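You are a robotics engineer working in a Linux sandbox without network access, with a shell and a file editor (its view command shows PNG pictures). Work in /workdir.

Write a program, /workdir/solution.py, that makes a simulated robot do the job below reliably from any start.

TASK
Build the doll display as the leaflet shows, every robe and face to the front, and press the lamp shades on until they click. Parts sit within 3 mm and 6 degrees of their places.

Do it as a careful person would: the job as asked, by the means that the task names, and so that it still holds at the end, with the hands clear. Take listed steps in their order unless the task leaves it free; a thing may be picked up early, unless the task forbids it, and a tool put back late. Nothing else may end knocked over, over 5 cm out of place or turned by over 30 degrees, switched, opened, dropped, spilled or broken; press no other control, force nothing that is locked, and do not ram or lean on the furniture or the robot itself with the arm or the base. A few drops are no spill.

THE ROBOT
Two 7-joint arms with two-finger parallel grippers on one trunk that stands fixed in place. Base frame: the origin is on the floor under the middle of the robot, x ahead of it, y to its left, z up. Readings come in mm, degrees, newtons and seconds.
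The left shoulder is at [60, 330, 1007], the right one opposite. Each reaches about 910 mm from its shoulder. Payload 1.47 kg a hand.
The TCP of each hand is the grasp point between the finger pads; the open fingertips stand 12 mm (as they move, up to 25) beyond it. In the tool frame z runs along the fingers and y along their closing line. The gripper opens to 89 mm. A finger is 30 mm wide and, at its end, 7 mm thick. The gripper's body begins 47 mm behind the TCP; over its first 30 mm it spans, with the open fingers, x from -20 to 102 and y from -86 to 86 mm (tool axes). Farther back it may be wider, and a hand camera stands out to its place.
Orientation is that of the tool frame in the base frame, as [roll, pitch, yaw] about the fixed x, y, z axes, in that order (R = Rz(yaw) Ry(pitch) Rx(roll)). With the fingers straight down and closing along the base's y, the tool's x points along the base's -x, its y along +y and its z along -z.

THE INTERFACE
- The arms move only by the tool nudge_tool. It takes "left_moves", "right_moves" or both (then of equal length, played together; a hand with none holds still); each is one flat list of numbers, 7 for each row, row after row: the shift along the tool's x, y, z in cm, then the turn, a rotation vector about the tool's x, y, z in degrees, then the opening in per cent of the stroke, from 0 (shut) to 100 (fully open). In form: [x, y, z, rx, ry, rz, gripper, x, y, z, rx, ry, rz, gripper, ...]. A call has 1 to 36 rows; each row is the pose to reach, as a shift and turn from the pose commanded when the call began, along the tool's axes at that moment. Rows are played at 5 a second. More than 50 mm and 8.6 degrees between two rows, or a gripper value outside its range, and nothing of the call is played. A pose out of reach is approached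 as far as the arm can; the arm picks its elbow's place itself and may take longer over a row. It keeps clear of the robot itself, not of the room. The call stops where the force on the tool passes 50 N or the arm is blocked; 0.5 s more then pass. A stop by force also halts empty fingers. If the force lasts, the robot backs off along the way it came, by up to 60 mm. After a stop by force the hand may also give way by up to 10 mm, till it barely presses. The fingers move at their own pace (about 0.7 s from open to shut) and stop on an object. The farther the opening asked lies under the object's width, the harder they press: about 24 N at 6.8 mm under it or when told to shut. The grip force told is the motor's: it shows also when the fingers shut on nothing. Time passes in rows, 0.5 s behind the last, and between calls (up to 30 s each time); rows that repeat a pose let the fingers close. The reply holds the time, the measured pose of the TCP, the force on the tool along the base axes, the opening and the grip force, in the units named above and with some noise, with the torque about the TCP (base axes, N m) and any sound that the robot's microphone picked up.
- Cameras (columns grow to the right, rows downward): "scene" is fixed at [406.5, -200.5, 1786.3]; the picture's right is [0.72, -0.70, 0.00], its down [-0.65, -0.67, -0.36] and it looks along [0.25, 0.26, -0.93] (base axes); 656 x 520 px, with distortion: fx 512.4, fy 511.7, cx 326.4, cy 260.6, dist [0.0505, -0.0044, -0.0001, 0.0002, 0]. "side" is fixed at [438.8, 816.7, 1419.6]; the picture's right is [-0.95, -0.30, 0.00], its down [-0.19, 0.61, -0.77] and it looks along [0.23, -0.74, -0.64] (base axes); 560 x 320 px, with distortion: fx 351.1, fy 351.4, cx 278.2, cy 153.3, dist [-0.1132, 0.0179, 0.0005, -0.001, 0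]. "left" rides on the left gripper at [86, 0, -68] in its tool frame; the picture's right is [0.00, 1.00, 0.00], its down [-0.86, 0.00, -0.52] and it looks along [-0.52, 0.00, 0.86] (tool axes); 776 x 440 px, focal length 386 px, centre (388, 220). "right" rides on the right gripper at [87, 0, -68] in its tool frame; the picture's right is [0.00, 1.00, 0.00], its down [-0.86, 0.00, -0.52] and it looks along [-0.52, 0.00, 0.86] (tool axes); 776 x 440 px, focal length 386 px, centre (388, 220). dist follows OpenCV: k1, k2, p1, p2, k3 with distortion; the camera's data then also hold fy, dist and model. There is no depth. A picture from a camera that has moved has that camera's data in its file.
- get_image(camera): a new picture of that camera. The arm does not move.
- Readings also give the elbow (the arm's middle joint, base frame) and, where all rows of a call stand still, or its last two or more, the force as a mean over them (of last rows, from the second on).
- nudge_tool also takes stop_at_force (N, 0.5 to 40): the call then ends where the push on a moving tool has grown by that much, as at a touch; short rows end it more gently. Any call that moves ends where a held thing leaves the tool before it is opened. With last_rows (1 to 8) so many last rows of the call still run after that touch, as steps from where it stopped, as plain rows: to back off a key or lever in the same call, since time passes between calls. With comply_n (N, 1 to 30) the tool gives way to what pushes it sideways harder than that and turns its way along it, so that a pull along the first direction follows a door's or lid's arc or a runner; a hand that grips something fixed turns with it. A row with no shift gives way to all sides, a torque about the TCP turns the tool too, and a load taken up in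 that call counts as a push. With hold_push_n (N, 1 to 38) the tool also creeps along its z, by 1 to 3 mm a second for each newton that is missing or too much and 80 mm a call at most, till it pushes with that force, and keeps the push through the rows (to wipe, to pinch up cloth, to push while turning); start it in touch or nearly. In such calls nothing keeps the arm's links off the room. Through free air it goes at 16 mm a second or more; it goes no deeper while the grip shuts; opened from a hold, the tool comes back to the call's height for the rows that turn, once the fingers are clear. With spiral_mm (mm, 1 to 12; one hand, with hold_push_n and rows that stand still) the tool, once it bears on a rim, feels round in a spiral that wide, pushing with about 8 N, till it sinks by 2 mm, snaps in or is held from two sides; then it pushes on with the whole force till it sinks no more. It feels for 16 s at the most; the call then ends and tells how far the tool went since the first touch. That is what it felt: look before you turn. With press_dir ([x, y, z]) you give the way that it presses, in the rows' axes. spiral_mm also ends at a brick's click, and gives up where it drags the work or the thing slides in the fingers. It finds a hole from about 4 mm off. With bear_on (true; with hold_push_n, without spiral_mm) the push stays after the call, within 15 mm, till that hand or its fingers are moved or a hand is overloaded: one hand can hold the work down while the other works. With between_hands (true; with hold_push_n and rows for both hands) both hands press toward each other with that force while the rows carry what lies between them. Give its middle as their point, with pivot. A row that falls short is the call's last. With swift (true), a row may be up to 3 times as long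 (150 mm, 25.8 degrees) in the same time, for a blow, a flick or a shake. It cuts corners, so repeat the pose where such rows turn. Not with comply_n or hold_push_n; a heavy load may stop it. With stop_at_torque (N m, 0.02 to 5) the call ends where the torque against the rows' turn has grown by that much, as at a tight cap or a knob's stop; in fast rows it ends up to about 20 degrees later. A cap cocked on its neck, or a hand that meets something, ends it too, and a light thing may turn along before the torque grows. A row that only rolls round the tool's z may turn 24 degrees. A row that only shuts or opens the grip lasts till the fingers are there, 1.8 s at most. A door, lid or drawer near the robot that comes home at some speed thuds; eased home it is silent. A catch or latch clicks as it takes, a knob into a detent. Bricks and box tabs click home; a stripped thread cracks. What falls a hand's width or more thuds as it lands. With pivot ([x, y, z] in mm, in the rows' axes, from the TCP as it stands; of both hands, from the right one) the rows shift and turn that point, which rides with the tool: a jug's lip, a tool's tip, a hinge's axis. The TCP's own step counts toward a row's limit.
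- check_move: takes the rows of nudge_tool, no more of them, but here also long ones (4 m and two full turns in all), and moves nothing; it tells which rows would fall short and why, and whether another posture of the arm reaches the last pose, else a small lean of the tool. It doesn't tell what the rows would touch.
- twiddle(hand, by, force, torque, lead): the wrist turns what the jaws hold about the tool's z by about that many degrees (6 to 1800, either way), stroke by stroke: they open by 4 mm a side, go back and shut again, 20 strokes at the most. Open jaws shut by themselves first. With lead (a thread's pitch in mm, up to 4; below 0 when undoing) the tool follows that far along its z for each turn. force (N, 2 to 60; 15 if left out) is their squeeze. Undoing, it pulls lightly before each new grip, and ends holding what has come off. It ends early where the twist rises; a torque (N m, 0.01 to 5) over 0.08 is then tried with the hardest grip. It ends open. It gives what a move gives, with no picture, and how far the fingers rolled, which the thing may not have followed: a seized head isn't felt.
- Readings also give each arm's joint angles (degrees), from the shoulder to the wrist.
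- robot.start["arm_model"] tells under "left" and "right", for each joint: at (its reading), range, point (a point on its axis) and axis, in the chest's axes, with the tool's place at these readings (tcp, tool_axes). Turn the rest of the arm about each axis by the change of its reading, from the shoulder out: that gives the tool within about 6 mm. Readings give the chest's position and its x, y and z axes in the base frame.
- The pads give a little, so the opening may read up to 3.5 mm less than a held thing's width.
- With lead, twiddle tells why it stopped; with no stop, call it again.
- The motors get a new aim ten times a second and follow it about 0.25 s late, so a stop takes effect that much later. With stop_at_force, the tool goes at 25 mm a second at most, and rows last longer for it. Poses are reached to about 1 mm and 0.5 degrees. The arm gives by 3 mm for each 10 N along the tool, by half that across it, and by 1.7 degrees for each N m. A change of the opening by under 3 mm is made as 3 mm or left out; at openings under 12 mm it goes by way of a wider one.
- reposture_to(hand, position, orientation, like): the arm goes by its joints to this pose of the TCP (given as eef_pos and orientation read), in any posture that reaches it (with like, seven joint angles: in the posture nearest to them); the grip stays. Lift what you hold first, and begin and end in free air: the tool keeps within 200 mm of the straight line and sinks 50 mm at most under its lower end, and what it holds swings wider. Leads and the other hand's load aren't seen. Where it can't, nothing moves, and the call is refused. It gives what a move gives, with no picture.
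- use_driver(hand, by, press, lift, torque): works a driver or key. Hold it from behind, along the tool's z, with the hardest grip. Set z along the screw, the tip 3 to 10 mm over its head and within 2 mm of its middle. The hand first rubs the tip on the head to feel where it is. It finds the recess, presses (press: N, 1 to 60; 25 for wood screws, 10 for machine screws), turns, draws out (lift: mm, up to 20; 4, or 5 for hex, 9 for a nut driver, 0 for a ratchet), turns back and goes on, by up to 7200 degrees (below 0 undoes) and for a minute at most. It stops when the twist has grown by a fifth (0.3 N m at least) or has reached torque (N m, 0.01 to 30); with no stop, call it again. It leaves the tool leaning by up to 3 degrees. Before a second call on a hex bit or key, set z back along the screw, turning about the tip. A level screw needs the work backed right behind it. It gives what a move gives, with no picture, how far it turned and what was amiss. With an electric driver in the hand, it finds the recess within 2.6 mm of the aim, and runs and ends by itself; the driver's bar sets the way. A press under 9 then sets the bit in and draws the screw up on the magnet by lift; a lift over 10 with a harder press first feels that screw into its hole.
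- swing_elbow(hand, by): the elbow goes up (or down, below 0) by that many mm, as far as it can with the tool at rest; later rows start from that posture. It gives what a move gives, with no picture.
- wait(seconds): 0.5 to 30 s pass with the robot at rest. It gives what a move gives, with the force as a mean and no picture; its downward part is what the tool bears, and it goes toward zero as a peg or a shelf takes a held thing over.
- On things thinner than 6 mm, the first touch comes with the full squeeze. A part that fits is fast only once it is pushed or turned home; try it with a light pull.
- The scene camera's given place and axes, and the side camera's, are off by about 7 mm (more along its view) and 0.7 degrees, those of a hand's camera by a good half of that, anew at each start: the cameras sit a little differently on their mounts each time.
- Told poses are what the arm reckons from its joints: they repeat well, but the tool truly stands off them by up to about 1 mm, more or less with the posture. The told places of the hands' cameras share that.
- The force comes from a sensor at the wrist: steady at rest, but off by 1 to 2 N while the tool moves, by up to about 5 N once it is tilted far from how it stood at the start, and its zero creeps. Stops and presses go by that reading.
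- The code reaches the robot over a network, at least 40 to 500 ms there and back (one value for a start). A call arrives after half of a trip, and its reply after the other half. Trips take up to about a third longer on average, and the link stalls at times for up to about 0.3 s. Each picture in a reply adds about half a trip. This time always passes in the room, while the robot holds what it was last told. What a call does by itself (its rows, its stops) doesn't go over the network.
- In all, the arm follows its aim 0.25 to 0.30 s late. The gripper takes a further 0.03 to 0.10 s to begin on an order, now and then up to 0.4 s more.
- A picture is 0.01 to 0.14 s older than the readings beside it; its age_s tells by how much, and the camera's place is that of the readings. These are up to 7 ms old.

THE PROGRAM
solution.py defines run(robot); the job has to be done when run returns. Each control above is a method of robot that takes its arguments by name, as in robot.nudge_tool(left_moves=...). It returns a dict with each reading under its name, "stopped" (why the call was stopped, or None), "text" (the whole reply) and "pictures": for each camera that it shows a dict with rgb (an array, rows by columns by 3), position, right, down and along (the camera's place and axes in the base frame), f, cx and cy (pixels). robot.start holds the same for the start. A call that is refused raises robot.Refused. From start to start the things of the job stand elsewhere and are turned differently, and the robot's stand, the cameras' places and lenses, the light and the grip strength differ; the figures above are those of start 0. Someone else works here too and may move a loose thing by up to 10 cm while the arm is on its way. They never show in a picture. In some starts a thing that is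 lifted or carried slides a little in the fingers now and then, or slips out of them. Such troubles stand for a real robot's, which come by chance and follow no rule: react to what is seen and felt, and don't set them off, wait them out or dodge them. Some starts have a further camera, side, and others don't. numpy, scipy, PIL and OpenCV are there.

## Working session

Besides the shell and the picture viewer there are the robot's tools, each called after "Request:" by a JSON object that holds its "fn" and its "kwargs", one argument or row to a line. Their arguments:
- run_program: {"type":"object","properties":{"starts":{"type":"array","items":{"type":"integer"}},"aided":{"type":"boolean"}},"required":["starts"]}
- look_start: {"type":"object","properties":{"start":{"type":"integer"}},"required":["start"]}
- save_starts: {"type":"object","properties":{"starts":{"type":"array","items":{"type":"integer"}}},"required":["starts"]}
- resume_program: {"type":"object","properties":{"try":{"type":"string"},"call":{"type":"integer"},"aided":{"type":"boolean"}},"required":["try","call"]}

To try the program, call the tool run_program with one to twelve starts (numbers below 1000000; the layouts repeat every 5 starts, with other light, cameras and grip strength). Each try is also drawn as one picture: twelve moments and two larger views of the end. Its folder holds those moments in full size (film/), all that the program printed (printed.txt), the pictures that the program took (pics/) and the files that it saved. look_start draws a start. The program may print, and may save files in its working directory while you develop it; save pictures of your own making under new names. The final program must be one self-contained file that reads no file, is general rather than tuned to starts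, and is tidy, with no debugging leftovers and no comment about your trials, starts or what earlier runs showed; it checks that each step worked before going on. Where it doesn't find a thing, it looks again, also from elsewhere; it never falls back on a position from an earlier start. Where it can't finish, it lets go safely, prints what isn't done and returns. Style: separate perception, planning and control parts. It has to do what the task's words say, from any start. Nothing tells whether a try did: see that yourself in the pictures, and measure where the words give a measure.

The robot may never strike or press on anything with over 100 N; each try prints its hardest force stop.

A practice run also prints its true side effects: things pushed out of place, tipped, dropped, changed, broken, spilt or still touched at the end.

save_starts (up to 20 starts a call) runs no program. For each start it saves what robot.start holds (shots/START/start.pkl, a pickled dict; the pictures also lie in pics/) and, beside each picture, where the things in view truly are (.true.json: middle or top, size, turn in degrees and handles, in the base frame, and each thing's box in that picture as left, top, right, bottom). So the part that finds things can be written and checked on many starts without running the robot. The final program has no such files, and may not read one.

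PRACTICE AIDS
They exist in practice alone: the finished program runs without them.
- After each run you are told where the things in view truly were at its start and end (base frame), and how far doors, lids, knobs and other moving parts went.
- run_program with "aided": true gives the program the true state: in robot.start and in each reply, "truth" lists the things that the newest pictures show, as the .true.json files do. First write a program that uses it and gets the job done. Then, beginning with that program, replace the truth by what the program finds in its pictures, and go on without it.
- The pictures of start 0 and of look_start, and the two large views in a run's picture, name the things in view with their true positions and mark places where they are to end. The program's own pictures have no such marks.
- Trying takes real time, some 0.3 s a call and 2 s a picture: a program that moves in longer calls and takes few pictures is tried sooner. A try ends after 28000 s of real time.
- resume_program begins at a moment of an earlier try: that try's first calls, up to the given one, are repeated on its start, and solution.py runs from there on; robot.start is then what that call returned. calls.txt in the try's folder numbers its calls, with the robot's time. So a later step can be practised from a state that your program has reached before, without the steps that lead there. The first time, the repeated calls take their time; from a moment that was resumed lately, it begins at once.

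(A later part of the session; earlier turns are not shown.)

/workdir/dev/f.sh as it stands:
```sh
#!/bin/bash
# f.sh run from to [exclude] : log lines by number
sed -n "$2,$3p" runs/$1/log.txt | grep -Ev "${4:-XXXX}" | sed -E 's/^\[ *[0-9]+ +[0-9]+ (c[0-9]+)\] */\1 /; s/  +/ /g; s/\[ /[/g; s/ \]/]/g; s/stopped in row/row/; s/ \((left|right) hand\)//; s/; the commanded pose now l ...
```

Request:
{"fn": "run_program", "kwargs": {
  "starts": [59,60,61,62],
  "aided": true
}}

```text
start 59: the program ran to its end; ended at 2796 s after 1940 calls; force stops 0; side effects: doll tree1 on the floor; picture: runs/038_start59/film.png
truly, at the start (base frame, mm): black dais middle [732.0, 63.0, 755.0], turned -85.0 degrees; red step middle [565.0, 52.0, 765.0], turned -95.0 degrees; gold screen leaf middle [723.0, 369.0, 823.0], turned 1.0 degrees; gold screen leaf middle [724.0, 324.0, 823.0], turned 1.0 degrees; gold screen leaf middle [726.0, 271.0, 823.0], turned 1.0 degrees; blue doll body middle [831.0, -150.0, 763.0], turned -84.0 degrees; tall-hatted doll head middle [694.0, -220.0, 779.0], turned -96.0 degrees; purple doll body middle [601.0, -228.0, 763.0], turned -98.0 degrees; crowned doll head middle [694.0, -164.0, 773.0], turned -78.0 degrees; pink doll body middle [817.0, -225.0, 760.0], turned -68.0 degrees; bare doll head middle [747.0, -248.0, 771.0], turned -105.0 degrees; yellow doll body middle [606.0, -137.0, 760.0], turned -102.0 degrees; bare doll head middle [746.0, -136.0, 771.0], turned -69.0 degrees; green doll body middle [634.0, -334.0, 760.0], turned -74.0 degrees; bare doll head middle [746.0, -192.0, 771.0], turned -87.0 degrees; black lamp stem middle [608.0, 360.0, 785.0], turned -98.0 degrees
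truly, at the end (base frame, mm): black dais middle [732.0, 63.0, 755.0], turned -85.0 degrees; red step middle [759.0, 65.0, 785.0], turned 95.0 degrees; gold screen leaf middle [698.0, 266.0, 765.0], turned -106.0 degrees; gold screen leaf middle [800.0, 69.0, 823.0], turned 95.0 degrees; gold screen leaf middle [812.0, -21.0, 823.0], turned 95.0 degrees; blue doll body middle [755.0, 107.0, 823.0], turned -84.0 degrees; tall-hatted doll head middle [756.0, 107.0, 863.0], turned -86.0 degrees; purple doll body middle [763.0, 23.0, 823.0], turned -84.0 degrees; crowned doll head middle [763.0, 23.0, 856.0], turned -85.0 degrees; pink doll body middle [682.0, 119.0, 780.0], turned -85.0 degrees; bare doll head middle [692.0, 0.0, 807.0], turned -85.0 degrees; yellow doll body middle [687.0, 59.0, 780.0], turned -84.0 degrees; bare doll head middle [682.0, 119.0, 807.0], turned -87.0 degrees; green doll body middle [692.0, -1.0, 780.0], turned -85.0 degrees; bare doll head middle [687.0, 59.0, 807.0], turned -85.0 degrees; black lamp stem middle [768.0, -45.0, 823.0], turned -67.0 degrees
purple body : the purple body isn't where it was
purple body : dropped
right stem : dropped
left leaf : dropped
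left leaf : the dais isn't where it was
left leaf : the dais isn't where it was
left leaf : the dais isn't where it was
left leaf : no grip suits it
FAILED left leaf
pink body : dropped
green body : dropped
pink tree : dropped
pink tree : the pink tree isn't where it was
pink tree : the pink tree isn't where it was
pink tree : the pink tree isn't where it was
pink tree : the pink tree isn't where it was
FAILED pink tree

start 60: the program ran to its end; ended at 2396 s after 1718 calls; force stops 0; side effects: doll body3 on the floor; picture: runs/038_start60/film.png
truly, at the start (base frame, mm): black dais middle [715.0, 64.0, 755.0], turned -92.0 degrees; red step middle [560.0, 68.0, 765.0], turned -80.0 degrees; gold screen leaf middle [724.0, 365.0, 823.0], turned -2.0 degrees; gold screen leaf middle [723.0, 320.0, 823.0], turned -2.0 degrees; gold screen leaf middle [722.0, 267.0, 823.0], turned -2.0 degrees; blue doll body middle [823.0, -136.0, 763.0], turned -93.0 degrees; tall-hatted doll head middle [694.0, -215.0, 779.0], turned -94.0 degrees; purple doll body middle [571.0, -243.0, 763.0], turned -109.0 degrees; crowned doll head middle [690.0, -159.0, 773.0], turned -76.0 degrees; pink doll body middle [827.0, -226.0, 760.0], turned -59.0 degrees; bare doll head middle [747.0, -240.0, 771.0], turned -103.0 degrees; yellow doll body middle [557.0, -154.0, 760.0], turned -117.0 degrees; bare doll head middle [741.0, -128.0, 771.0], turned -67.0 degrees; green doll body middle [551.0, -315.0, 760.0], turned -94.0 degrees; bare doll head middle [744.0, -184.0, 771.0], turned -85.0 degrees; black lamp stem middle [594.0, 354.0, 785.0], turned -91.0 degrees
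truly, at the end (base frame, mm): black dais middle [715.0, 64.0, 755.0], turned -92.0 degrees; red step middle [741.0, 63.0, 785.0], turned -92.0 degrees; gold screen leaf middle [787.0, 151.0, 823.0], turned -92.0 degrees; gold screen leaf middle [783.0, 61.0, 823.0], turned -92.0 degrees; gold screen leaf middle [783.0, -29.0, 823.0], turned 88.0 degrees; blue doll body middle [743.0, 105.0, 823.0], turned -91.0 degrees; tall-hatted doll head middle [743.0, 105.0, 863.0], turned -93.0 degrees; purple doll body middle [739.0, 21.0, 823.0], turned -91.0 degrees; crowned doll head middle [739.0, 21.0, 856.0], turned -92.0 degrees; pink doll body middle [671.0, 125.0, 780.0], turned -92.0 degrees; bare doll head middle [704.0, -189.0, 775.0], turned -146.0 degrees; yellow doll body middle [-718.0, -350.0, 19.0], turned -27.0 degrees; bare doll head middle [671.0, 125.0, 807.0], turned -93.0 degrees; green doll body middle [667.0, 6.0, 780.0], turned -91.0 degrees; bare doll head middle [744.0, -183.0, 771.0], turned -85.0 degrees; black lamp stem middle [746.0, 173.0, 823.0], turned -93.0 degrees
crowned head : dropped
left stem : dropped
left shade : dropped
right shade : dropped
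yellow body : dropped
yellow body : the yellow body isn't where it was
yellow body : the yellow body isn't where it was
yellow body : the yellow body isn't where it was
yellow body : the yellow body isn't where it was
FAILED yellow body
right bare head : dropped
right bare head : the hand found no way
right bare head : the hand found no way
right bare head : the hand found no way
right bare head : the hand found no way
FAILED right bare head

start 61: the program ran to its end; ended at 3895 s after 2267 calls; force stops 0; side effects: none; picture: runs/038_start61/film.png
truly, at the start (base frame, mm): black dais middle [729.0, 48.0, 755.0], turned -88.0 degrees; red step middle [563.0, 41.0, 765.0], turned -97.0 degrees; gold screen leaf middle [702.0, 354.0, 823.0], turned 4.0 degrees; gold screen leaf middle [705.0, 309.0, 823.0], turned 4.0 degrees; gold screen leaf middle [709.0, 256.0, 823.0], turned 4.0 degrees; blue doll body middle [822.0, -155.0, 763.0], turned -72.0 degrees; tall-hatted doll head middle [694.0, -243.0, 779.0], turned -94.0 degrees; purple doll body middle [614.0, -245.0, 763.0], turned -119.0 degrees; crowned doll head middle [691.0, -187.0, 773.0], turned -76.0 degrees; pink doll body middle [814.0, -265.0, 760.0], turned -77.0 degrees; bare doll head middle [748.0, -268.0, 771.0], turned -103.0 degrees; yellow doll body middle [558.0, -162.0, 760.0], turned -117.0 degrees; bare doll head middle [741.0, -156.0, 771.0], turned -67.0 degrees; green doll body middle [624.0, -327.0, 760.0], turned -97.0 degrees; bare doll head middle [745.0, -212.0, 771.0], turned -85.0 degrees; black lamp stem middle [568.0, 281.0, 785.0], turned -109.0 degrees
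truly, at the end (base frame, mm): black dais middle [729.0, 48.0, 755.0], turned -88.0 degrees; red step middle [755.0, 50.0, 785.0], turned 92.0 degrees; gold screen leaf middle [793.0, 141.0, 823.0], turned 92.0 degrees; gold screen leaf middle [551.0, 18.0, 743.0], turned 161.0 degrees; gold screen leaf middle [623.0, -419.0, 743.0], turned 90.0 degrees; blue doll body middle [753.0, 92.0, 823.0], turned -87.0 degrees; tall-hatted doll head middle [754.0, 92.0, 863.0], turned -85.0 degrees; purple doll body middle [757.0, 8.0, 823.0], turned -87.0 degrees; crowned doll head middle [757.0, 9.0, 856.0], turned -87.0 degrees; pink doll body middle [680.0, 106.0, 780.0], turned -87.0 degrees; bare doll head middle [685.0, -14.0, 807.0], turned -87.0 degrees; yellow doll body middle [683.0, 46.0, 780.0], turned -87.0 degrees; bare doll head middle [680.0, 107.0, 807.0], turned -88.0 degrees; green doll body middle [685.0, -13.0, 780.0], turned -87.0 degrees; bare doll head middle [683.0, 47.0, 807.0], turned -87.0 degrees; black lamp stem middle [760.0, -60.0, 823.0], turned -79.0 degrees
right leaf : dropped
solution.py:1975: UserWarning: Gimbal lock detected. Setting third angle to zero since it is not possible to uniquely determine all angles.
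  r=old(*a,**k); after(r,*a,**k); return r
right leaf : the right leaf isn't where it was
FAILED right leaf
middle leaf : dropped
middle leaf : it didn't go in
middle leaf : it didn't go in
middle leaf : it didn't go in
middle leaf : it didn't go in
FAILED middle leaf
green body : the green body isn't where it was
green body : dropped
pink tree : dropped

start 62: the program ran to its end; ended at 2805 s after 1899 calls; force stops 0; side effects: none; picture: runs/038_start62/film.png
truly, at the start (base frame, mm): black dais middle [735.0, 65.0, 755.0], turned -91.0 degrees; red step middle [598.0, 92.0, 765.0], turned -91.0 degrees; gold screen leaf middle [724.0, 360.0, 823.0], turned -1.0 degrees; gold screen leaf middle [723.0, 315.0, 823.0], turned -1.0 degrees; gold screen leaf middle [723.0, 262.0, 823.0], turned -1.0 degrees; blue doll body middle [816.0, -135.0, 763.0], turned -77.0 degrees; tall-hatted doll head middle [697.0, -220.0, 779.0], turned -95.0 degrees; purple doll body middle [555.0, -256.0, 763.0], turned -88.0 degrees; crowned doll head middle [695.0, -164.0, 773.0], turned -77.0 degrees; pink doll body middle [812.0, -273.0, 760.0], turned -70.0 degrees; bare doll head middle [750.0, -247.0, 771.0], turned -104.0 degrees; yellow doll body middle [560.0, -112.0, 760.0], turned -123.0 degrees; bare doll head middle [747.0, -135.0, 771.0], turned -68.0 degrees; green doll body middle [634.0, -318.0, 760.0], turned -95.0 degrees; bare doll head middle [748.0, -191.0, 771.0], turned -86.0 degrees; black lamp stem middle [538.0, 328.0, 785.0], turned -81.0 degrees
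truly, at the end (base frame, mm): black dais middle [735.0, 65.0, 755.0], turned -91.0 degrees; red step middle [760.0, 65.0, 785.0], turned -91.0 degrees; gold screen leaf middle [804.0, 154.0, 823.0], turned -91.0 degrees; gold screen leaf middle [803.0, 64.0, 823.0], turned 89.0 degrees; gold screen leaf middle [800.0, -26.0, 823.0], turned 89.0 degrees; blue doll body middle [762.0, 107.0, 823.0], turned -91.0 degrees; tall-hatted doll head middle [762.0, 107.0, 863.0], turned -92.0 degrees; purple doll body middle [760.0, 23.0, 823.0], turned -90.0 degrees; crowned doll head middle [760.0, 23.0, 856.0], turned -91.0 degrees; pink doll body middle [690.0, 126.0, 780.0], turned -91.0 degrees; bare doll head middle [688.0, 5.0, 807.0], turned -91.0 degrees; yellow doll body middle [689.0, 66.0, 780.0], turned -90.0 degrees; bare doll head middle [690.0, 126.0, 807.0], turned -93.0 degrees; green doll body middle [688.0, 6.0, 780.0], turned -91.0 degrees; bare doll head middle [689.0, 66.0, 807.0], turned -91.0 degrees; black lamp stem middle [758.0, -45.0, 823.0], turned 119.0 degrees
purple body : dropped
hatted head : dropped
right stem : dropped
left stem : dropped
left stem : the left stem isn't where it was
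left stem : the left stem isn't where it was
left shade : dropped
right shade : dropped
middle leaf : dropped
pink tree : dropped
pink tree : the fingers met something
```

```bash
cd /workdir; python3 dev/dg.py 038 . 330
```

```text
59 L87 c107 purple body: !the__isn't_where_it_wa F[532 -215 740] [0 0 -5] !DROP[682 -35 805] !dropped F[635 -75 740] [0 0 4] OK
59 L261 c363 right stem: !DROP[704 39 811] !dropped F[670 84 761] [-45 -33 -113] F[670 84 762] [-51 20 -69] OK
59 L436 c614 left leaf: !DROP[666 273 862] !dropped (lost rack) F[624 289 765] [-133 -89 -62] F[771 245 764] [-70 -89 54] !the_dais_isn't_where_i (lost rack) (lost stem block) (lost middle leaf) (lost green tree) (lost pink tree) !the_dais_isn't_where_i (lost green tree) (lost pink tree) !the_dais_isn't_where_i (lost stem block) (l
59 L701 c980 pink body: !DROP[645 33 776] !dropped F[628 -29 763] [-106 -48 139] F[628 -29 763] [-108 -55 142] OK
59 L838 c1214 green body: !DROP[614 -168 769] !dropped F[591 -225 740] [0 0 9] OK
59 L1003 c1465 pink tree: !DROP[574 315 774] !dropped Fx !the__isn't_where_it_wa Fx !the__isn't_where_it_wa Fx !the__isn't_where_it_wa Fx !the__isn't_where_it_wa !PRINT_FAILED
60 L133 c152 crowned head: !DROP[696 -60 818] !dropped F[692 -116 763] [-0 1 10] F[692 -116 763] [-0 1 10] OK
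60 L238 c319 left stem: !DROP[596 273 788] !dropped F[614 334 780] [-126 31 -175] F[614 334 780] [-127 33 -177] OK
60 L344 c493 left shade: !DROP[671 -245 779] !dropped F[676 -305 740] [0 0 -178] OK
60 L418 c619 right shade: !DROP[758 -312 779] !dropped F[768 -349 740] [0 0 -10] OK
60 L603 c856 yellow body: !DROP[708 88 1021] !dropped Fx !the__isn't_where_it_wa Fx !the__isn't_where_it_wa Fx !the__isn't_where_it_wa Fx !the__isn't_where_it_wa !PRINT_FAILED
60 L831 c1257 right bare head: !DROP[684 -155 788] !dropped (lost yellow body) F[712 -210 766] [-50 -58 -5] !the_hand_found_no_way (lost yellow body) !the_hand_found_no_way (lost yellow body) !the_hand_found_no_way (lost yellow body) !the_hand_found_no_way !PRINT_FAILED
61 L270 c308 right leaf: !DROP[669 106 834] !dropped F[681 27 775] [-158 78 -17] F[681 27 775] [-158 77 -17] !the__isn't_where_it_wa F[698 -420 743] [59 89 -121] !PRINT_FAILED
61 L592 c730 middle leaf: !DROP[757 49 904] !dropped F[525 -52 742] [-97 89 -26] F[574 93 743] [-54 89 -163] !it_didn't_go_in (lost green tree) (lost pink tree) !it_didn't_go_in (lost green tree) (lost pink tree) !it_didn't_go_in (lost green tree) (lost pink tree) !it_didn't_go_in !PRINT_FAILED
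61 L1431 c1665 green body: !the__isn't_where_it_wa F[559 -344 740] [0 0 -23] !DROP[635 -126 772] !dropped F[611 -180 740] [0 0 -6] OK
61 L1650 c2088 pink tree: !DROP[593 112 771] !dropped F[586 167 752] [81 0 -3] OK
62 L132 c156 purple body: !DROP[578 -219 766] !dropped F[548 -225 740] [0 0 36] OK
62 L210 c281 hatted head: !DROP[672 -161 808] !dropped F[697 -220 748] [0 0 -3] OK
62 L310 c422 right stem: !DROP[666 92 811] !dropped F[597 -86 752] [-91 27 -49] F[596 -87 752] [-92 22 -49] OK
62 L396 c576 left stem: !DROP[723 174 812] !dropped Fx !the__isn't_where_it_wa Fx !the__isn't_where_it_wa F[667 226 772] [-111 2 -91] F[667 226 772] [-119 40 -110] OK
62 L587 c901 left shade: !DROP[665 -22 827] !dropped F[684 -78 758] [-0 0 65] F[684 -77 759] [-0 0 69] OK
62 L666 c1045 right shade: !DROP[708 -291 776] !dropped F[706 -330 740] [0 0 48] OK
62 L797 c1230 middle leaf: !DROP[764 65 905] !dropped F[648 113 759] [-109 79 3] F[648 113 761] [-114 79 -1] OK
62 L1137 c1634 pink tree: !DROP[626 100 773] !dropped F[618 156 753] [82 -0 -6] !the_fingers_met_someth F[618 156 752] [82 1 -6] F[618 156 753] [82 0 -6] OK
```

```bash
cd /workdir; W=210 dev/f.sh 038_start60 885 925 'find |  fit |look' | head -24; echo; W=200 dev/f.sh 038_start61 318 590 'find |look|fit (dais|rack|head|stem|step|.* (body|head|tree|shade|stem)|left leaf|middle)|fingers|lifted|check' | head -70
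```

```text
c1392 SWING WITH LOAD
c1393 check: right hand would fall short: row 4, 5 (row 4: the arm is stretched; short by 12.0 mm and 0.0 degrees; no clear posture reaches the last pose from here; it does with the tool turned by [27.0, -14.0,
c1394 check: right hand would fall short: row 4, 5 (row 4: the arm is stretched; short by 18.0 mm and 0.0 degrees; no clear posture reaches the last pose from here; it does with the tool turned by [27.0, -14.0,
c1395 check: right hand would fall short: row 7, 8 (row 7: the arm is stretched; short by 10.0 mm and 0.0 degrees; no clear posture reaches the last pose from here; it does with the tool turned by [27.0, -14.0,
c1395 PRINT right bare head : the hand found no way
c1396 fingers 88.8 w88.3 [450.1 399.9 1080.] F [-0.5 0.2 -0.4]
c1397 nudge l 2 {saf8} [450.1 399.9 1080.] F [-0.6 0. -0.5] w88.3 
c1398 SWING WITH LOAD
c1443 ===== right bare head 3
c1454 insert right bare head goal [694.1 -176.6 790.9]
c1456 nudge r 27 {saf6} [694.8 -176.5 791.] F [-0.1 0. -2.3] w23.2 row 21: FORCE

c425 ===== right leaf 2
c425 plan right leaf right (-39,1) (0,-12) None [697.5 -420. 742.8] 180.0 grip [-13.9 0. 154.8] [-0. 80. -0.] 
c432 fit right leaf [94] OK 1.00/503 d [-0.6 -0.4 -0.2] [-0.2 -0. 0.1] at [680.7 27.2 775.7] [-158.9 77.8 -17.9] TRUE d[1. -0.4] foot 740 yaw 141 tilt 79
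c435 fit right leaf [95] OK 1.00/1672 d [-0.1 -0.6 -1.5] [0.2 -0.3 0.2] at [680.6 26.6 774.2] [-158.9 78.1 -18.] TRUE d[1. -0.1] foot 740 yaw 141 tilt 79
c439 fit right leaf held [96] OK 1.00/1427 d [0.4 0.3 0.2] [-0. 0.1 -0.1] at [680.4 26.6 795.4] [-158.5 78.1 -17.6] TRUE d[0.3 -0.] foot 761 yaw 141 tilt 79
c439 plan right leaf right (-39,2) (0,-11) None [697.5 -420. 742.8] 180.0 grip [-14.4 -0. 154.7] [-0.3 80.5 -0.5] 
c442 fit right leaf held [97] OK 0.99/1410 d [0.1 0.1 0.] [-0. -0. 0.] at [656.5 -420.5 776.2] [0.6 87.8 -179.5] TRUE d[1.9 0.3] foot 774 yaw -180 tilt 92
c442 plan right leaf right (0,-12) (0,-11) None [697.5 -420. 742.8] 180.0 grip [-14.4 -0. 154.7] [-0.1 80.5 -0.3] 
c446 fit right leaf held [98] OK 1.00/1406 d [0.1 0. -0.] [-0. -0. 0.] at [697. -420.6 763.5] [-1. 88.1 178.8] TRUE d[1.5 0.2] foot 761 yaw -180 tilt 92
c446 plan right leaf right (0,-11) (0,-11) None [697.5 -420. 742.8] 180.0 grip [-14.4 0. 154.7] [-0. 80.6 -0.3] 
c446 insert right leaf goal [543.3 -420. 762.6]
c448 nudge r 26 {saf6} [543.4 -419.9 756.6] F [-0.4 -0.1 1.5] w86.0 row 23: FORCE
c448 inserted, tool-goal [0.1 0.1 -6.] F [-0.4 -0.1 1.5]
c451 fit right leaf [99] OK 1.00/896 d [0.6 -0.4 4.9] [0.1 1.7 -0.] at [698.1 -419.6 740.9] [-14.4 89.4 165.8] TRUE d[1.4 0.8] foot 740 yaw -180 tilt 90
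c451 PLACED right leaf seated False turn -2.6
c451 ===== right leaf 3
c451 plan right leaf right (0,-1) (0,-2) None [697.5 -420. 742.8] 180.0 grip [-11.6 0. 157.] [0. 90. 0.] 
c454 fit right leaf [100] OK 1.00/597 d [0.2 0.4 0.4] [-0. 0.2 -0.1] at [698.3 -419.3 741.3] [-36.5 89.5 143.7] TRUE d[1.2 0.5] foot 740 yaw -180 tilt 90
c457 fit right leaf [101] OK 0.99/884 d [-0.1 -0.3 0.2] [-0. 0.2 0.2] at [698.2 -419.5 741.4] [-30.1 89.8 150.] TRUE d[1.3 0.8] foot 740 yaw -180 tilt 90
c461 fit right leaf held [102] OK 0.99/822 d [0.2 0.1 0.4] [-0.1 0.1 0.] at [697.9 -419.3 763.6] [-70.9 89.9 109.4] TRUE d[1.6 0.6] foot 762 yaw -180 tilt 90
c461 plan right leaf right (0,0) (0,-2) None [697.5 -420. 742.8] 180.0 grip [-12. 0.1 156.9] [-5.1 89.7 -5.4] 
c464 fit right leaf held [103] OK 1.00/824 d [0.1 0.1 0.1] [-0. 0. 0.] at [657.5 -420.5 762.5] [0.9 88.1 -179.1] TRUE d[1.9 0.4] foot 761 yaw -180 tilt 92
c464 plan right leaf right (0,-2) (0,-2) None [697.5 -420. 742.8] 180.0 grip [-12. 0. 156.9] [0.6 89.7 0.2] 
c468 fit right leaf held [104] OK 0.99/823 d [0.1 0. 0.] [-0. -0. 0.] at [697.3 -420.2 763.] [0.9 88.1 -179.2] TRUE d[2.1 0.1] foot 761 yaw -180 tilt 92
c468 plan right leaf right (0,-2) (0,-2) None [697.5 -420. 742.8] 180.0 grip [-12. 0. 156.9] [2.1 89.7 1.8] 
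c468 insert right leaf goal [541. -420. 760.3]
c470 nudge r 27 {saf6} [541.6 -420. 754.2] F [0. -0.2 0.8] w86.0 row 25: FORCE
c470 inserted, tool-goal [0.6 0. -6.1] F [0. -0.2 0.8]
c473 fit right leaf [105] OK 0.99/622 d [0.7 -0.2 3.9] [0.1 1.3 -0.3] at [698.7 -420.4 740.3] [-15.2 89.1 164.6] TRUE d[0.8 0.1] foot 740 yaw -180 tilt 90
c473 PLACED right leaf seated False turn -3.0
c473 ===== right leaf 4
c473 plan right leaf right (0,-6) (0,-7) None [697.5 -420. 742.8] 180.0 grip [-12.8 0. 155.9] [0. 85. -0.] 
c476 fit right leaf [106] OK 0.98/682 d [0.1 -0.2 0.8] [-0. 0.4 -0.6] at [698.8 -420.6 741.1] [-59.6 89. 120.2] TRUE d[0.7 0.3] foot 740 yaw -180 tilt 90
c479 fit right leaf [107] OK 0.98/1133 d [-0.4 -0.2 0.] [0. 0.2 0.4] at [698.4 -420.8 741.1] [-58.7 89.5 121.] TRUE d[1.1 0.5] foot 740 yaw -180 tilt 90
c483 fit right leaf held [108] OK 0.99/1076 d [0.2 -0.3 1.5] [-0. 0.5 0.1] at [698.2 -420.8 763.5] [-97.4 89.4 82.5] TRUE d[1.3 0.6] foot 761 yaw -180 tilt 90
c483 plan right leaf right (0,-6) (0,-8) None [697.5 -420. 742.8] 180.0 grip [-13.4 -0.1 155.9] [-0.2 84.3 -0.] 
c486 fit right leaf held [109] OK 1.00/1082 d [0.2 0.1 0.3] [-0. 0.1 0.] at [657.1 -419.3 762.5] [0.4 87.8 -179.3] TRUE d[1.4 0.6] foot 761 yaw -180 tilt 92
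c486 plan right leaf right (0,-8) (0,-8) None [697.5 -420. 742.8] 180.0 grip [-13.4 -0.1 155.9] [0.1 84.3 0.3] 
c490 fit right leaf held [110] OK 0.99/1081 d [0.2 0. 0.1] [-0. -0. -0.] at [697.7 -419.6 762.4] [0.3 87.9 -179.4] TRUE d[1.7 0.9] foot 760 yaw -180 tilt 92
c490 plan right leaf right (0,-8) (0,-8) None [697.5 -420. 742.8] 180.0 grip [-13.4 -0.1 155.9] [0.2 84.3 0.4] 
c490 insert right leaf goal [542.1 -419.9 761.7]
c492 nudge r 27 {saf6} [542.7 -419.7 755.7] F [-0.3 -0.1 1.] w86.0 row 25: FORCE
c492 inserted, tool-goal [0.6 0.2 -6.] F [-0.3 -0.1 1.]
c495 fit right leaf [111] OK 0.99/748 d [0.5 -0.3 3.5] [0.1 1.2 -0.4] at [698.6 -420.9 740.7] [-34.2 89.2 145.5] TRUE d[0.9 0.4] foot 740 yaw -180 tilt 90
c495 PLACED right leaf seated False turn -3.3
c495 ===== right leaf 5
c495 plan right leaf right (0,-11) (0,-12) None [697.5 -420. 742.8] 180.0 grip [-13.9 0. 154.8] [-0. 80. -0.] 
c498 fit right leaf [112] OK 1.00/856 d [0.2 0.4 0.8] [-0. 0.4 0.1] at [698.8 -420.5 741.6] [-51.1 89.5 128.6] TRUE d[0.7 0.1] foot 740 yaw -180 tilt 90
c501 fit right leaf [113] OK 1.00/1733 d [-0.2 -0.4 0.1] [0.1 0.1 -0.2] at [698.6 -420.8 741.7] [-73.6 89.4 106.1] TRUE d[0.9 0.4] foot 740 yaw -180 tilt 90
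c505 fit right leaf held [114] OK 0.99/1619 d [-0. 0.3 -0.] [-0.1 -0. 0.1] at [698.3 -421. 762.9] [-69.5 89.5 110.2] TRUE d[1.2 0.6] foot 761 yaw -180 tilt 90
c505 plan right leaf right (0,-11) (0,-13) None [697.5 -420. 742.8] 180.0 grip [-14.5 -0.1 154.5] [-0.3 79.5 -0.5] 
c508 fit right leaf held [115] OK 1.00/1644 d [0. -0. -0.] [0. -0. 0.] at [657.1 -419.5 762.7] [9.9 88.1 -170.] TRUE d[2.4 0.6] foot 760 yaw -180 tilt 92
c508 plan right leaf right (0,-12) (0,-13) None [697.5 -420. 742.8] 180.0 grip [-14.5 -0.1 154.5] [-0.4 79.5 -0.5] 
c512 fit right leaf held [116] OK 1.00/1632 d [0. 0. -0.1] [-0. -0. 0.] at [697.3 -419.9 762.2] [1.5 87.7 -178.4] TRUE d[1.1 1.1] foot 760 yaw -180 tilt 92
c512 plan right leaf right (0,-13) (0,-12) None [697.5 -420. 742.8] 180.0 grip [-14.5 -0.1 154.5] [-0.3 79.5 -0.5] 
c512 insert right leaf goal [543.5 -419.9 762.7]
c514 nudge r 26 {saf6} [543.5 -419.8 756.9] F [0. 0.2 1.4] w86.0 row 24: FORCE
c514 inserted, tool-goal [-0. 0.1 -5.8] F [0. 0.2 1.4]
c517 fit right leaf [117] OK 1.00/938 d [0.3 -0.2 3.8] [0.1 1.4 -0.2] at [697.8 -421. 741.] [-34. 89.4 145.6] TRUE d[1.7 0.4] foot 740 yaw -180 tilt 90
c517 PLACED right leaf seated False turn -3.3
c517 ===== right leaf 6
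c517 plan right leaf right (0,-16) (0,-17) None [697.5 -420. 742.8] 180.0 grip [-14.8 0. 153.5] [0. 75. -0.] 
c520 fit right leaf [118] OK 1.00/1138 d [-0.6 0.4 0.5] [-0.1 0.3 -0.] at [697.2 -420.6 741.5] [-58.1 89.6 121.6] TRUE d[2.3 0.2] foot 740 yaw -180 tilt 90
c523 fit right leaf [119] FAIL 0.00/0 d [0. 0. 0.] [0. 0. 0.] at [697.2 -420.6 741.5] [-58.1 89.6 121.6] TRUE d[2.3 0.2] foot 740 yaw -180 tilt 90
c523 fit right leaf [119] FAIL 0.00/0 d [0. 0. 0.] [0. 0. 0.] at [697.2 -420.6 741.5] [-58.1 89.6 121.6] TRUE d[2.3 0.2] foot 740 yaw -180 tilt 90
c523 PRINT right leaf : the right leaf isn't where it was
c525 nudge l 2 {saf8} [449.9 400. 1080.1] F [-0.5 1. -0.7] w88.8 
c527 nudge r 14 {saf8} [544.1 -420.2 816.8] F [-0.1 -0.3 0.3] w88.8 
c603 ===== right leaf 7
c603 plan right leaf right (0,0) (0,-2) None [697.5 -420. 742.8] 180.0 grip [-11.6 0. 157.] [0. 90. 0.] 
```

```bash
cd /workdir; X='find |fit (head|stem|step|.* (body|head|tree|shade|stem))|fingers|lifted|check'; W=190 dev/f.sh 038_start62 850 1000 "$X|look|fit" | grep -E "plan|=====|insert|nudge|PLACED" | uniq | head -14; echo; W=190 dev/f.sh 038_start61 650 760 "$X|look" | head -50;
```

```text
c1348 plan middle leaf left (113,-29) (90,65) rack [723.6 356.9 746.] 89.6 grip [-16.4 0. 135.2] [180. -65. 0.] 
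c1361 plan middle leaf left (113,-29) (-90,65) rack [722.9 267.2 746.] -90.4 grip [-16.9 -0. 135.2] [179.7 -65.1 0.3] 
c1367 plan middle leaf left (-90,65) (-90,65) rack [722.5 267.2 746.] -90.5 grip [-17.1 -0. 135.4] [179.6 -65.2 0.5] 
c1371 plan middle leaf left (-90,66) (-90,65) rack [722.7 267.2 746.] -90.3 grip [-17.1 0. 135.5] [179.6 -65.2 0.4] 
c1371 insert middle leaf goal [722.8 284.3 881.5]
c1373 nudge l 26 {saf6} [723.1 284.1 879.8] F [-0.1 -0.3 0.7] w86.0 row 21: FORCE
c1373 inserted, tool-goal [0.3 -0.2 -1.7] F [-0.1 -0.3 0.7]
c1376 PLACED middle leaf seated True turn -89.5
c1376 ===== middle leaf 3
c1376 plan middle leaf left (-91,31) (-1,39) dais [803.6 64.4 753.] -1.2 grip [3.8 0. 159.] [180. -35. 0.] 
c1386 plan middle leaf left (-91,35) (-2,39) dais [803.6 64.4 753.] -1.2 grip [2.3 -0.1 160.5] [-179.9 -35.2 -0.4] 
c1389 plan middle leaf left (-2,39) (-2,39) dais [804.1 64.3 753.] -1.2 grip [2.5 -0.1 160.7] [-179.9 -35.2 -0.4] 
c1393 plan middle leaf left (-2,39) (-2,39) dais [803.6 64.6 753.] -1.2 grip [2.5 -0.1 160.7] [-179.9 -35.2 -0.4] 
c1393 insert middle leaf goal [794.9 64.7 913.5]

c872 plan middle leaf left (-109,-35) (-86,55) rack [706. 305.7 746.] -85.8 grip [-17.5 0. 138.2] [180. -55. 0.] 
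c878 fit middle leaf [195] OK 0.99/554 d [0.3 0.5 -0.5] [0.1 0.2 0.2] at [575. 94.1 742.8] [161.8 89.9 52.8] TRUE d[-0.8 -0.8] foot 740 yaw -109 tilt 90
c881 fit middle leaf [196] OK 0.92/526 d [0.1 -0.3 0.2] [0. -0. 0.] at [575. 93.7 743.] [152.1 89.9 43.1] TRUE d[-0.9 -0.4] foot 740 yaw -109 tilt 90
c885 fit middle leaf held [197] OK 0.82/473 d [-0.4 -0.4 0.2] [-0.1 -0. 0.1] at [575. 93.5 765.1] [128.6 89.8 19.7] TRUE d[-0.9 0.8] foot 762 yaw -109 tilt 90
c885 plan middle leaf left (-109,-35) (-86,55) rack [706. 305.7 746.] -85.8 grip [-17.7 -0.2 138.3] [-179.9 -55. -0.4] 
c888 fit middle leaf held [198] OK 0.83/471 d [-0.3 0.5 -0.2] [-0. 0.3 0.] at [703. 345.9 773.7] [-0.3 0.2 -85.6] TRUE d[-0.4 -0.7] foot 774 yaw -86 tilt 0
c888 fit rack [198] OK 0.70/158 d [1.6 -21.7 -2.1] [0. -0.1 -1.4] at [708.1 277.9 737.9] [0. -0.1 2.7] 
c888 plan middle leaf left (-86,55) (-88,55) rack [707.8 284. 746.] -87.3 grip [-17.9 0. 138.4] [-179.9 -55.3 -0.5] 
c892 fit middle leaf held [199] OK 0.91/519 d [-0. -0.5 0.] [0. -0.2 -0.] at [708. 283.2 766.1] [0.1 -0.3 -87.5] TRUE d[-0.9 -0.6] foot 766 yaw -88 tilt 1
c892 fit rack [198, 199] OK 0.67/281 d [-0.2 0.2 -1.4] [0. -0. 0.3] at [707.8 278.1 738.6] [0. -0. 3.] 
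c892 plan middle leaf left (-88,55) (-87,55) rack [707.5 284.2 746.] -87.0 grip [-17.9 0.1 138.4] [-179.9 -55.1 -0.5] 
c892 insert middle leaf goal [706.6 302.1 884.4]
c894 nudge l 26 {saf6} [706.7 301.9 900.3] F [1. 1.6 -0.1] w86.0 row 6: FORCE
c895 inserted, tool-goal [0.1 0.1 24.] F [1. 1.1 -0.7]
c895 plan middle leaf left (-87,55) (-87,55) rack [707.5 284.2 746.] -87.0 grip [-17.9 0.1 138.4] [-179.9 -55.1 -0.5] 
c898 fit middle leaf held [200] OK 0.89/507 d [-0. -0. 0.1] [0. -0. 0.] at [706. 324.1 774.3] [0.2 -0. -87.1] TRUE d[0.2 -0.1] foot 774 yaw -87 tilt 0
c898 fit rack [200] OK 0.72/213 d [-0.1 0.1 -0.] [-0. -0. 1.] at [707.7 278.2 740.] [-0. -0. 4.1] 
c898 plan middle leaf left (-87,55) (-86,55) rack [707.3 284.3 746.] -85.9 grip [-17.9 0.1 138.4] [-179.9 -55.1 -0.5] 
c902 fit middle leaf held [201] OK 0.91/516 d [0. 0. 0.1] [0. 0. 0.] at [707.6 284.1 765.6] [0.2 -0.2 -85.8] TRUE d[-0.3 -0.3] foot 766 yaw -86 tilt 0
c902 fit rack [200, 201] OK 0.58/292 d [-0. -0. -0.1] [-0. -0. 0.] at [707.7 278.2 739.9] [-0. -0. 4.1] 
c902 plan middle leaf left (-86,55) (-86,55) rack [707.3 284.2 746.] -85.9 grip [-17.9 0.2 138.4] [-180. -55.1 -0.4] 
c902 insert middle leaf goal [706.1 302.1 884.4]
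c904 nudge l 27 {saf6} [706.4 302.2 900.3] F [1.2 1.4 0.1] w86.0 row 7: FORCE
c905 inserted, tool-goal [-0.1 -0.5 23.6] F [0.6 1.3 -1.]
c905 plan middle leaf left (-86,55) (-86,55) rack [707.3 284.2 746.] -85.9 grip [-17.9 0.2 138.4] [-180. -55.1 -0.4] 
c908 fit middle leaf held [202] OK 0.89/505 d [0. 0. 0.1] [0. -0. 0.] at [705. 324.7 774.2] [0.2 -0. -86.1] TRUE d[0.2 -0.7] foot 774 yaw -86 tilt 0
c908 fit rack [202] OK 0.71/210 d [0. 0.3 -0.] [-0. -0. 0.2] at [707.7 278.5 740.] [-0. -0. 4.2] 
c908 plan middle leaf left (-87,55) (-86,55) rack [707.3 284.6 746.] -85.8 grip [-17.9 0.2 138.4] [-180. -55.1 -0.4] 
c912 fit middle leaf held [203] OK 0.92/524 d [0.1 0.1 0.] [0. 0. -0.] at [707.7 284.1 765.9] [0.2 -0.2 -85.7] TRUE d[-0.5 -0.3] foot 766 yaw -86 tilt 0
c912 fit rack [202, 203] OK 0.68/338 d [0.2 0. -1.] [-0. -0. -0.] at [707.9 278.5 739.] [-0. -0. 4.2] 
c912 plan middle leaf left (-86,55) (-86,55) rack [707.5 284.6 746.] -85.8 grip [-17.9 0.2 138.4] [180. -55.1 -0.4] 
c912 insert middle leaf goal [707.5 302.5 884.4]
c914 nudge l 27 {saf6} [708. 302.1 900.2] F [0.9 0.8 0.1] w86.0 row 7: FORCE
c915 inserted, tool-goal [0.3 -0.3 24.] F [1.1 1.3 -0.5]
c915 plan middle leaf left (-86,55) (-86,55) rack [707.5 284.6 746.] -85.8 grip [-17.9 0.2 138.4] [180. -55.1 -0.4] 
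c918 fit middle leaf held [204] OK 0.89/507 d [-0. 0. 0.1] [0. 0. 0.] at [704.8 324.3 774.5] [0.3 0. -85.8] TRUE d[0.5 -0.3] foot 774 yaw -86 tilt 0
c918 fit rack [204] OK 0.71/208 d [-0.1 -0.7 -0.] [-0. -0. -0.1] at [707.8 277.8 740.] [-0. -0. 4.1] 
c918 plan middle leaf left (-86,55) (-86,55) rack [707.4 283.9 746.] -85.9 grip [-17.9 0.2 138.4] [180. -55.1 -0.4] 
c922 fit middle leaf held [205] OK 0.92/525 d [0.1 0.1 0.1] [0. 0. -0.] at [707.6 283.8 765.9] [0.3 0. -85.8] TRUE d[-0.2 0.2] foot 766 yaw -86 tilt 0
c922 fit rack [204, 205] OK 0.60/303 d [-0.1 -0. -0.1] [-0. -0. -0.] at [707.7 277.8 739.9] [-0. -0. 4.1] 
c922 plan middle leaf left (-86,55) (-86,55) rack [707.2 283.9 746.] -85.9 grip [-17.9 0.2 138.4] [179.9 -55.1 -0.3] 
c922 insert middle leaf goal [706.2 303. 884.4]
c924 nudge l 26 {saf6} [706.7 303.3 900.2] F [1.3 1.3 0.4] w86.0 row 7: FORCE
c925 inserted, tool-goal [-0.2 0. 23.7] F [1.1 1.5 -0.8]
c925 plan middle leaf left (-86,55) (-86,55) rack [707.2 283.9 746.] -85.9 grip [-17.9 0.2 138.4] [179.9 -55.1 -0.3] 
c928 fit middle leaf held [206] OK 0.90/508 d [-0. 0.2 0.1] [-0. 0.1 0.] at [704.7 324.7 773.8] [0. 0.2 -86.2] TRUE d[0.4 -0.5] foot 774 yaw -86 tilt 0
c928 fit rack [206] OK 0.69/206 d [-0.1 0.8 -0.] [-0. -0. 0.2] at [707.5 278.6 740.] [-0. -0. 4.3] 
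c928 plan middle leaf left (-87,55) (-86,55) rack [707.1 284.7 746.] -85.7 grip [-17.9 0.2 138.4] [179.9 -55.2 -0.4] 
c932 fit middle leaf held [207] OK 0.93/527 d [0. 0.1 0.1] [0. 0. -0.] at [707.5 284.4 766.] [0.1 0. -85.7] TRUE d[-0.4 -0.4] foot 766 yaw -86 tilt 0
c932 fit rack [206, 207] OK 0.68/341 d [0.2 0.1 -1.2] [0. -0. -0.1] at [707.8 278.7 738.8] [0. -0. 4.2] 
```

```bash
cd /workdir && ls && wc -l src/*.py && cat dev/mk.sh
```

```text
dev
pics
runs
shots
solution.py
src
src_036
src_037b
start0
    80 src/0_head.py
   143 src/1_solids.py
   237 src/2_kit.py
   446 src/3_fit.py
   244 src/4_scene.py
   311 src/5_plan.py
   467 src/6_control.py
  1928 total
#!/bin/bash
# mk.sh [extra python lines] -> dev build ; mk.sh final -> clean build
cd /workdir; python3 - "$@" <<'P'
import sys,glob
s='\n\n\n'.join(open(f).read().strip('\n') for f in sorted(glob.glob('src/[0-9]*.py')))+'\n'
if sys.argv[1:]!=['final']: s+=open('dev/dbg.py').read()+'\n'.join(sys.argv[1:])+'\n'
compile(s,'solution.py','exec'); open('solution.py','w').write(s); print(len(s.split('\n')),'lines')
P
```

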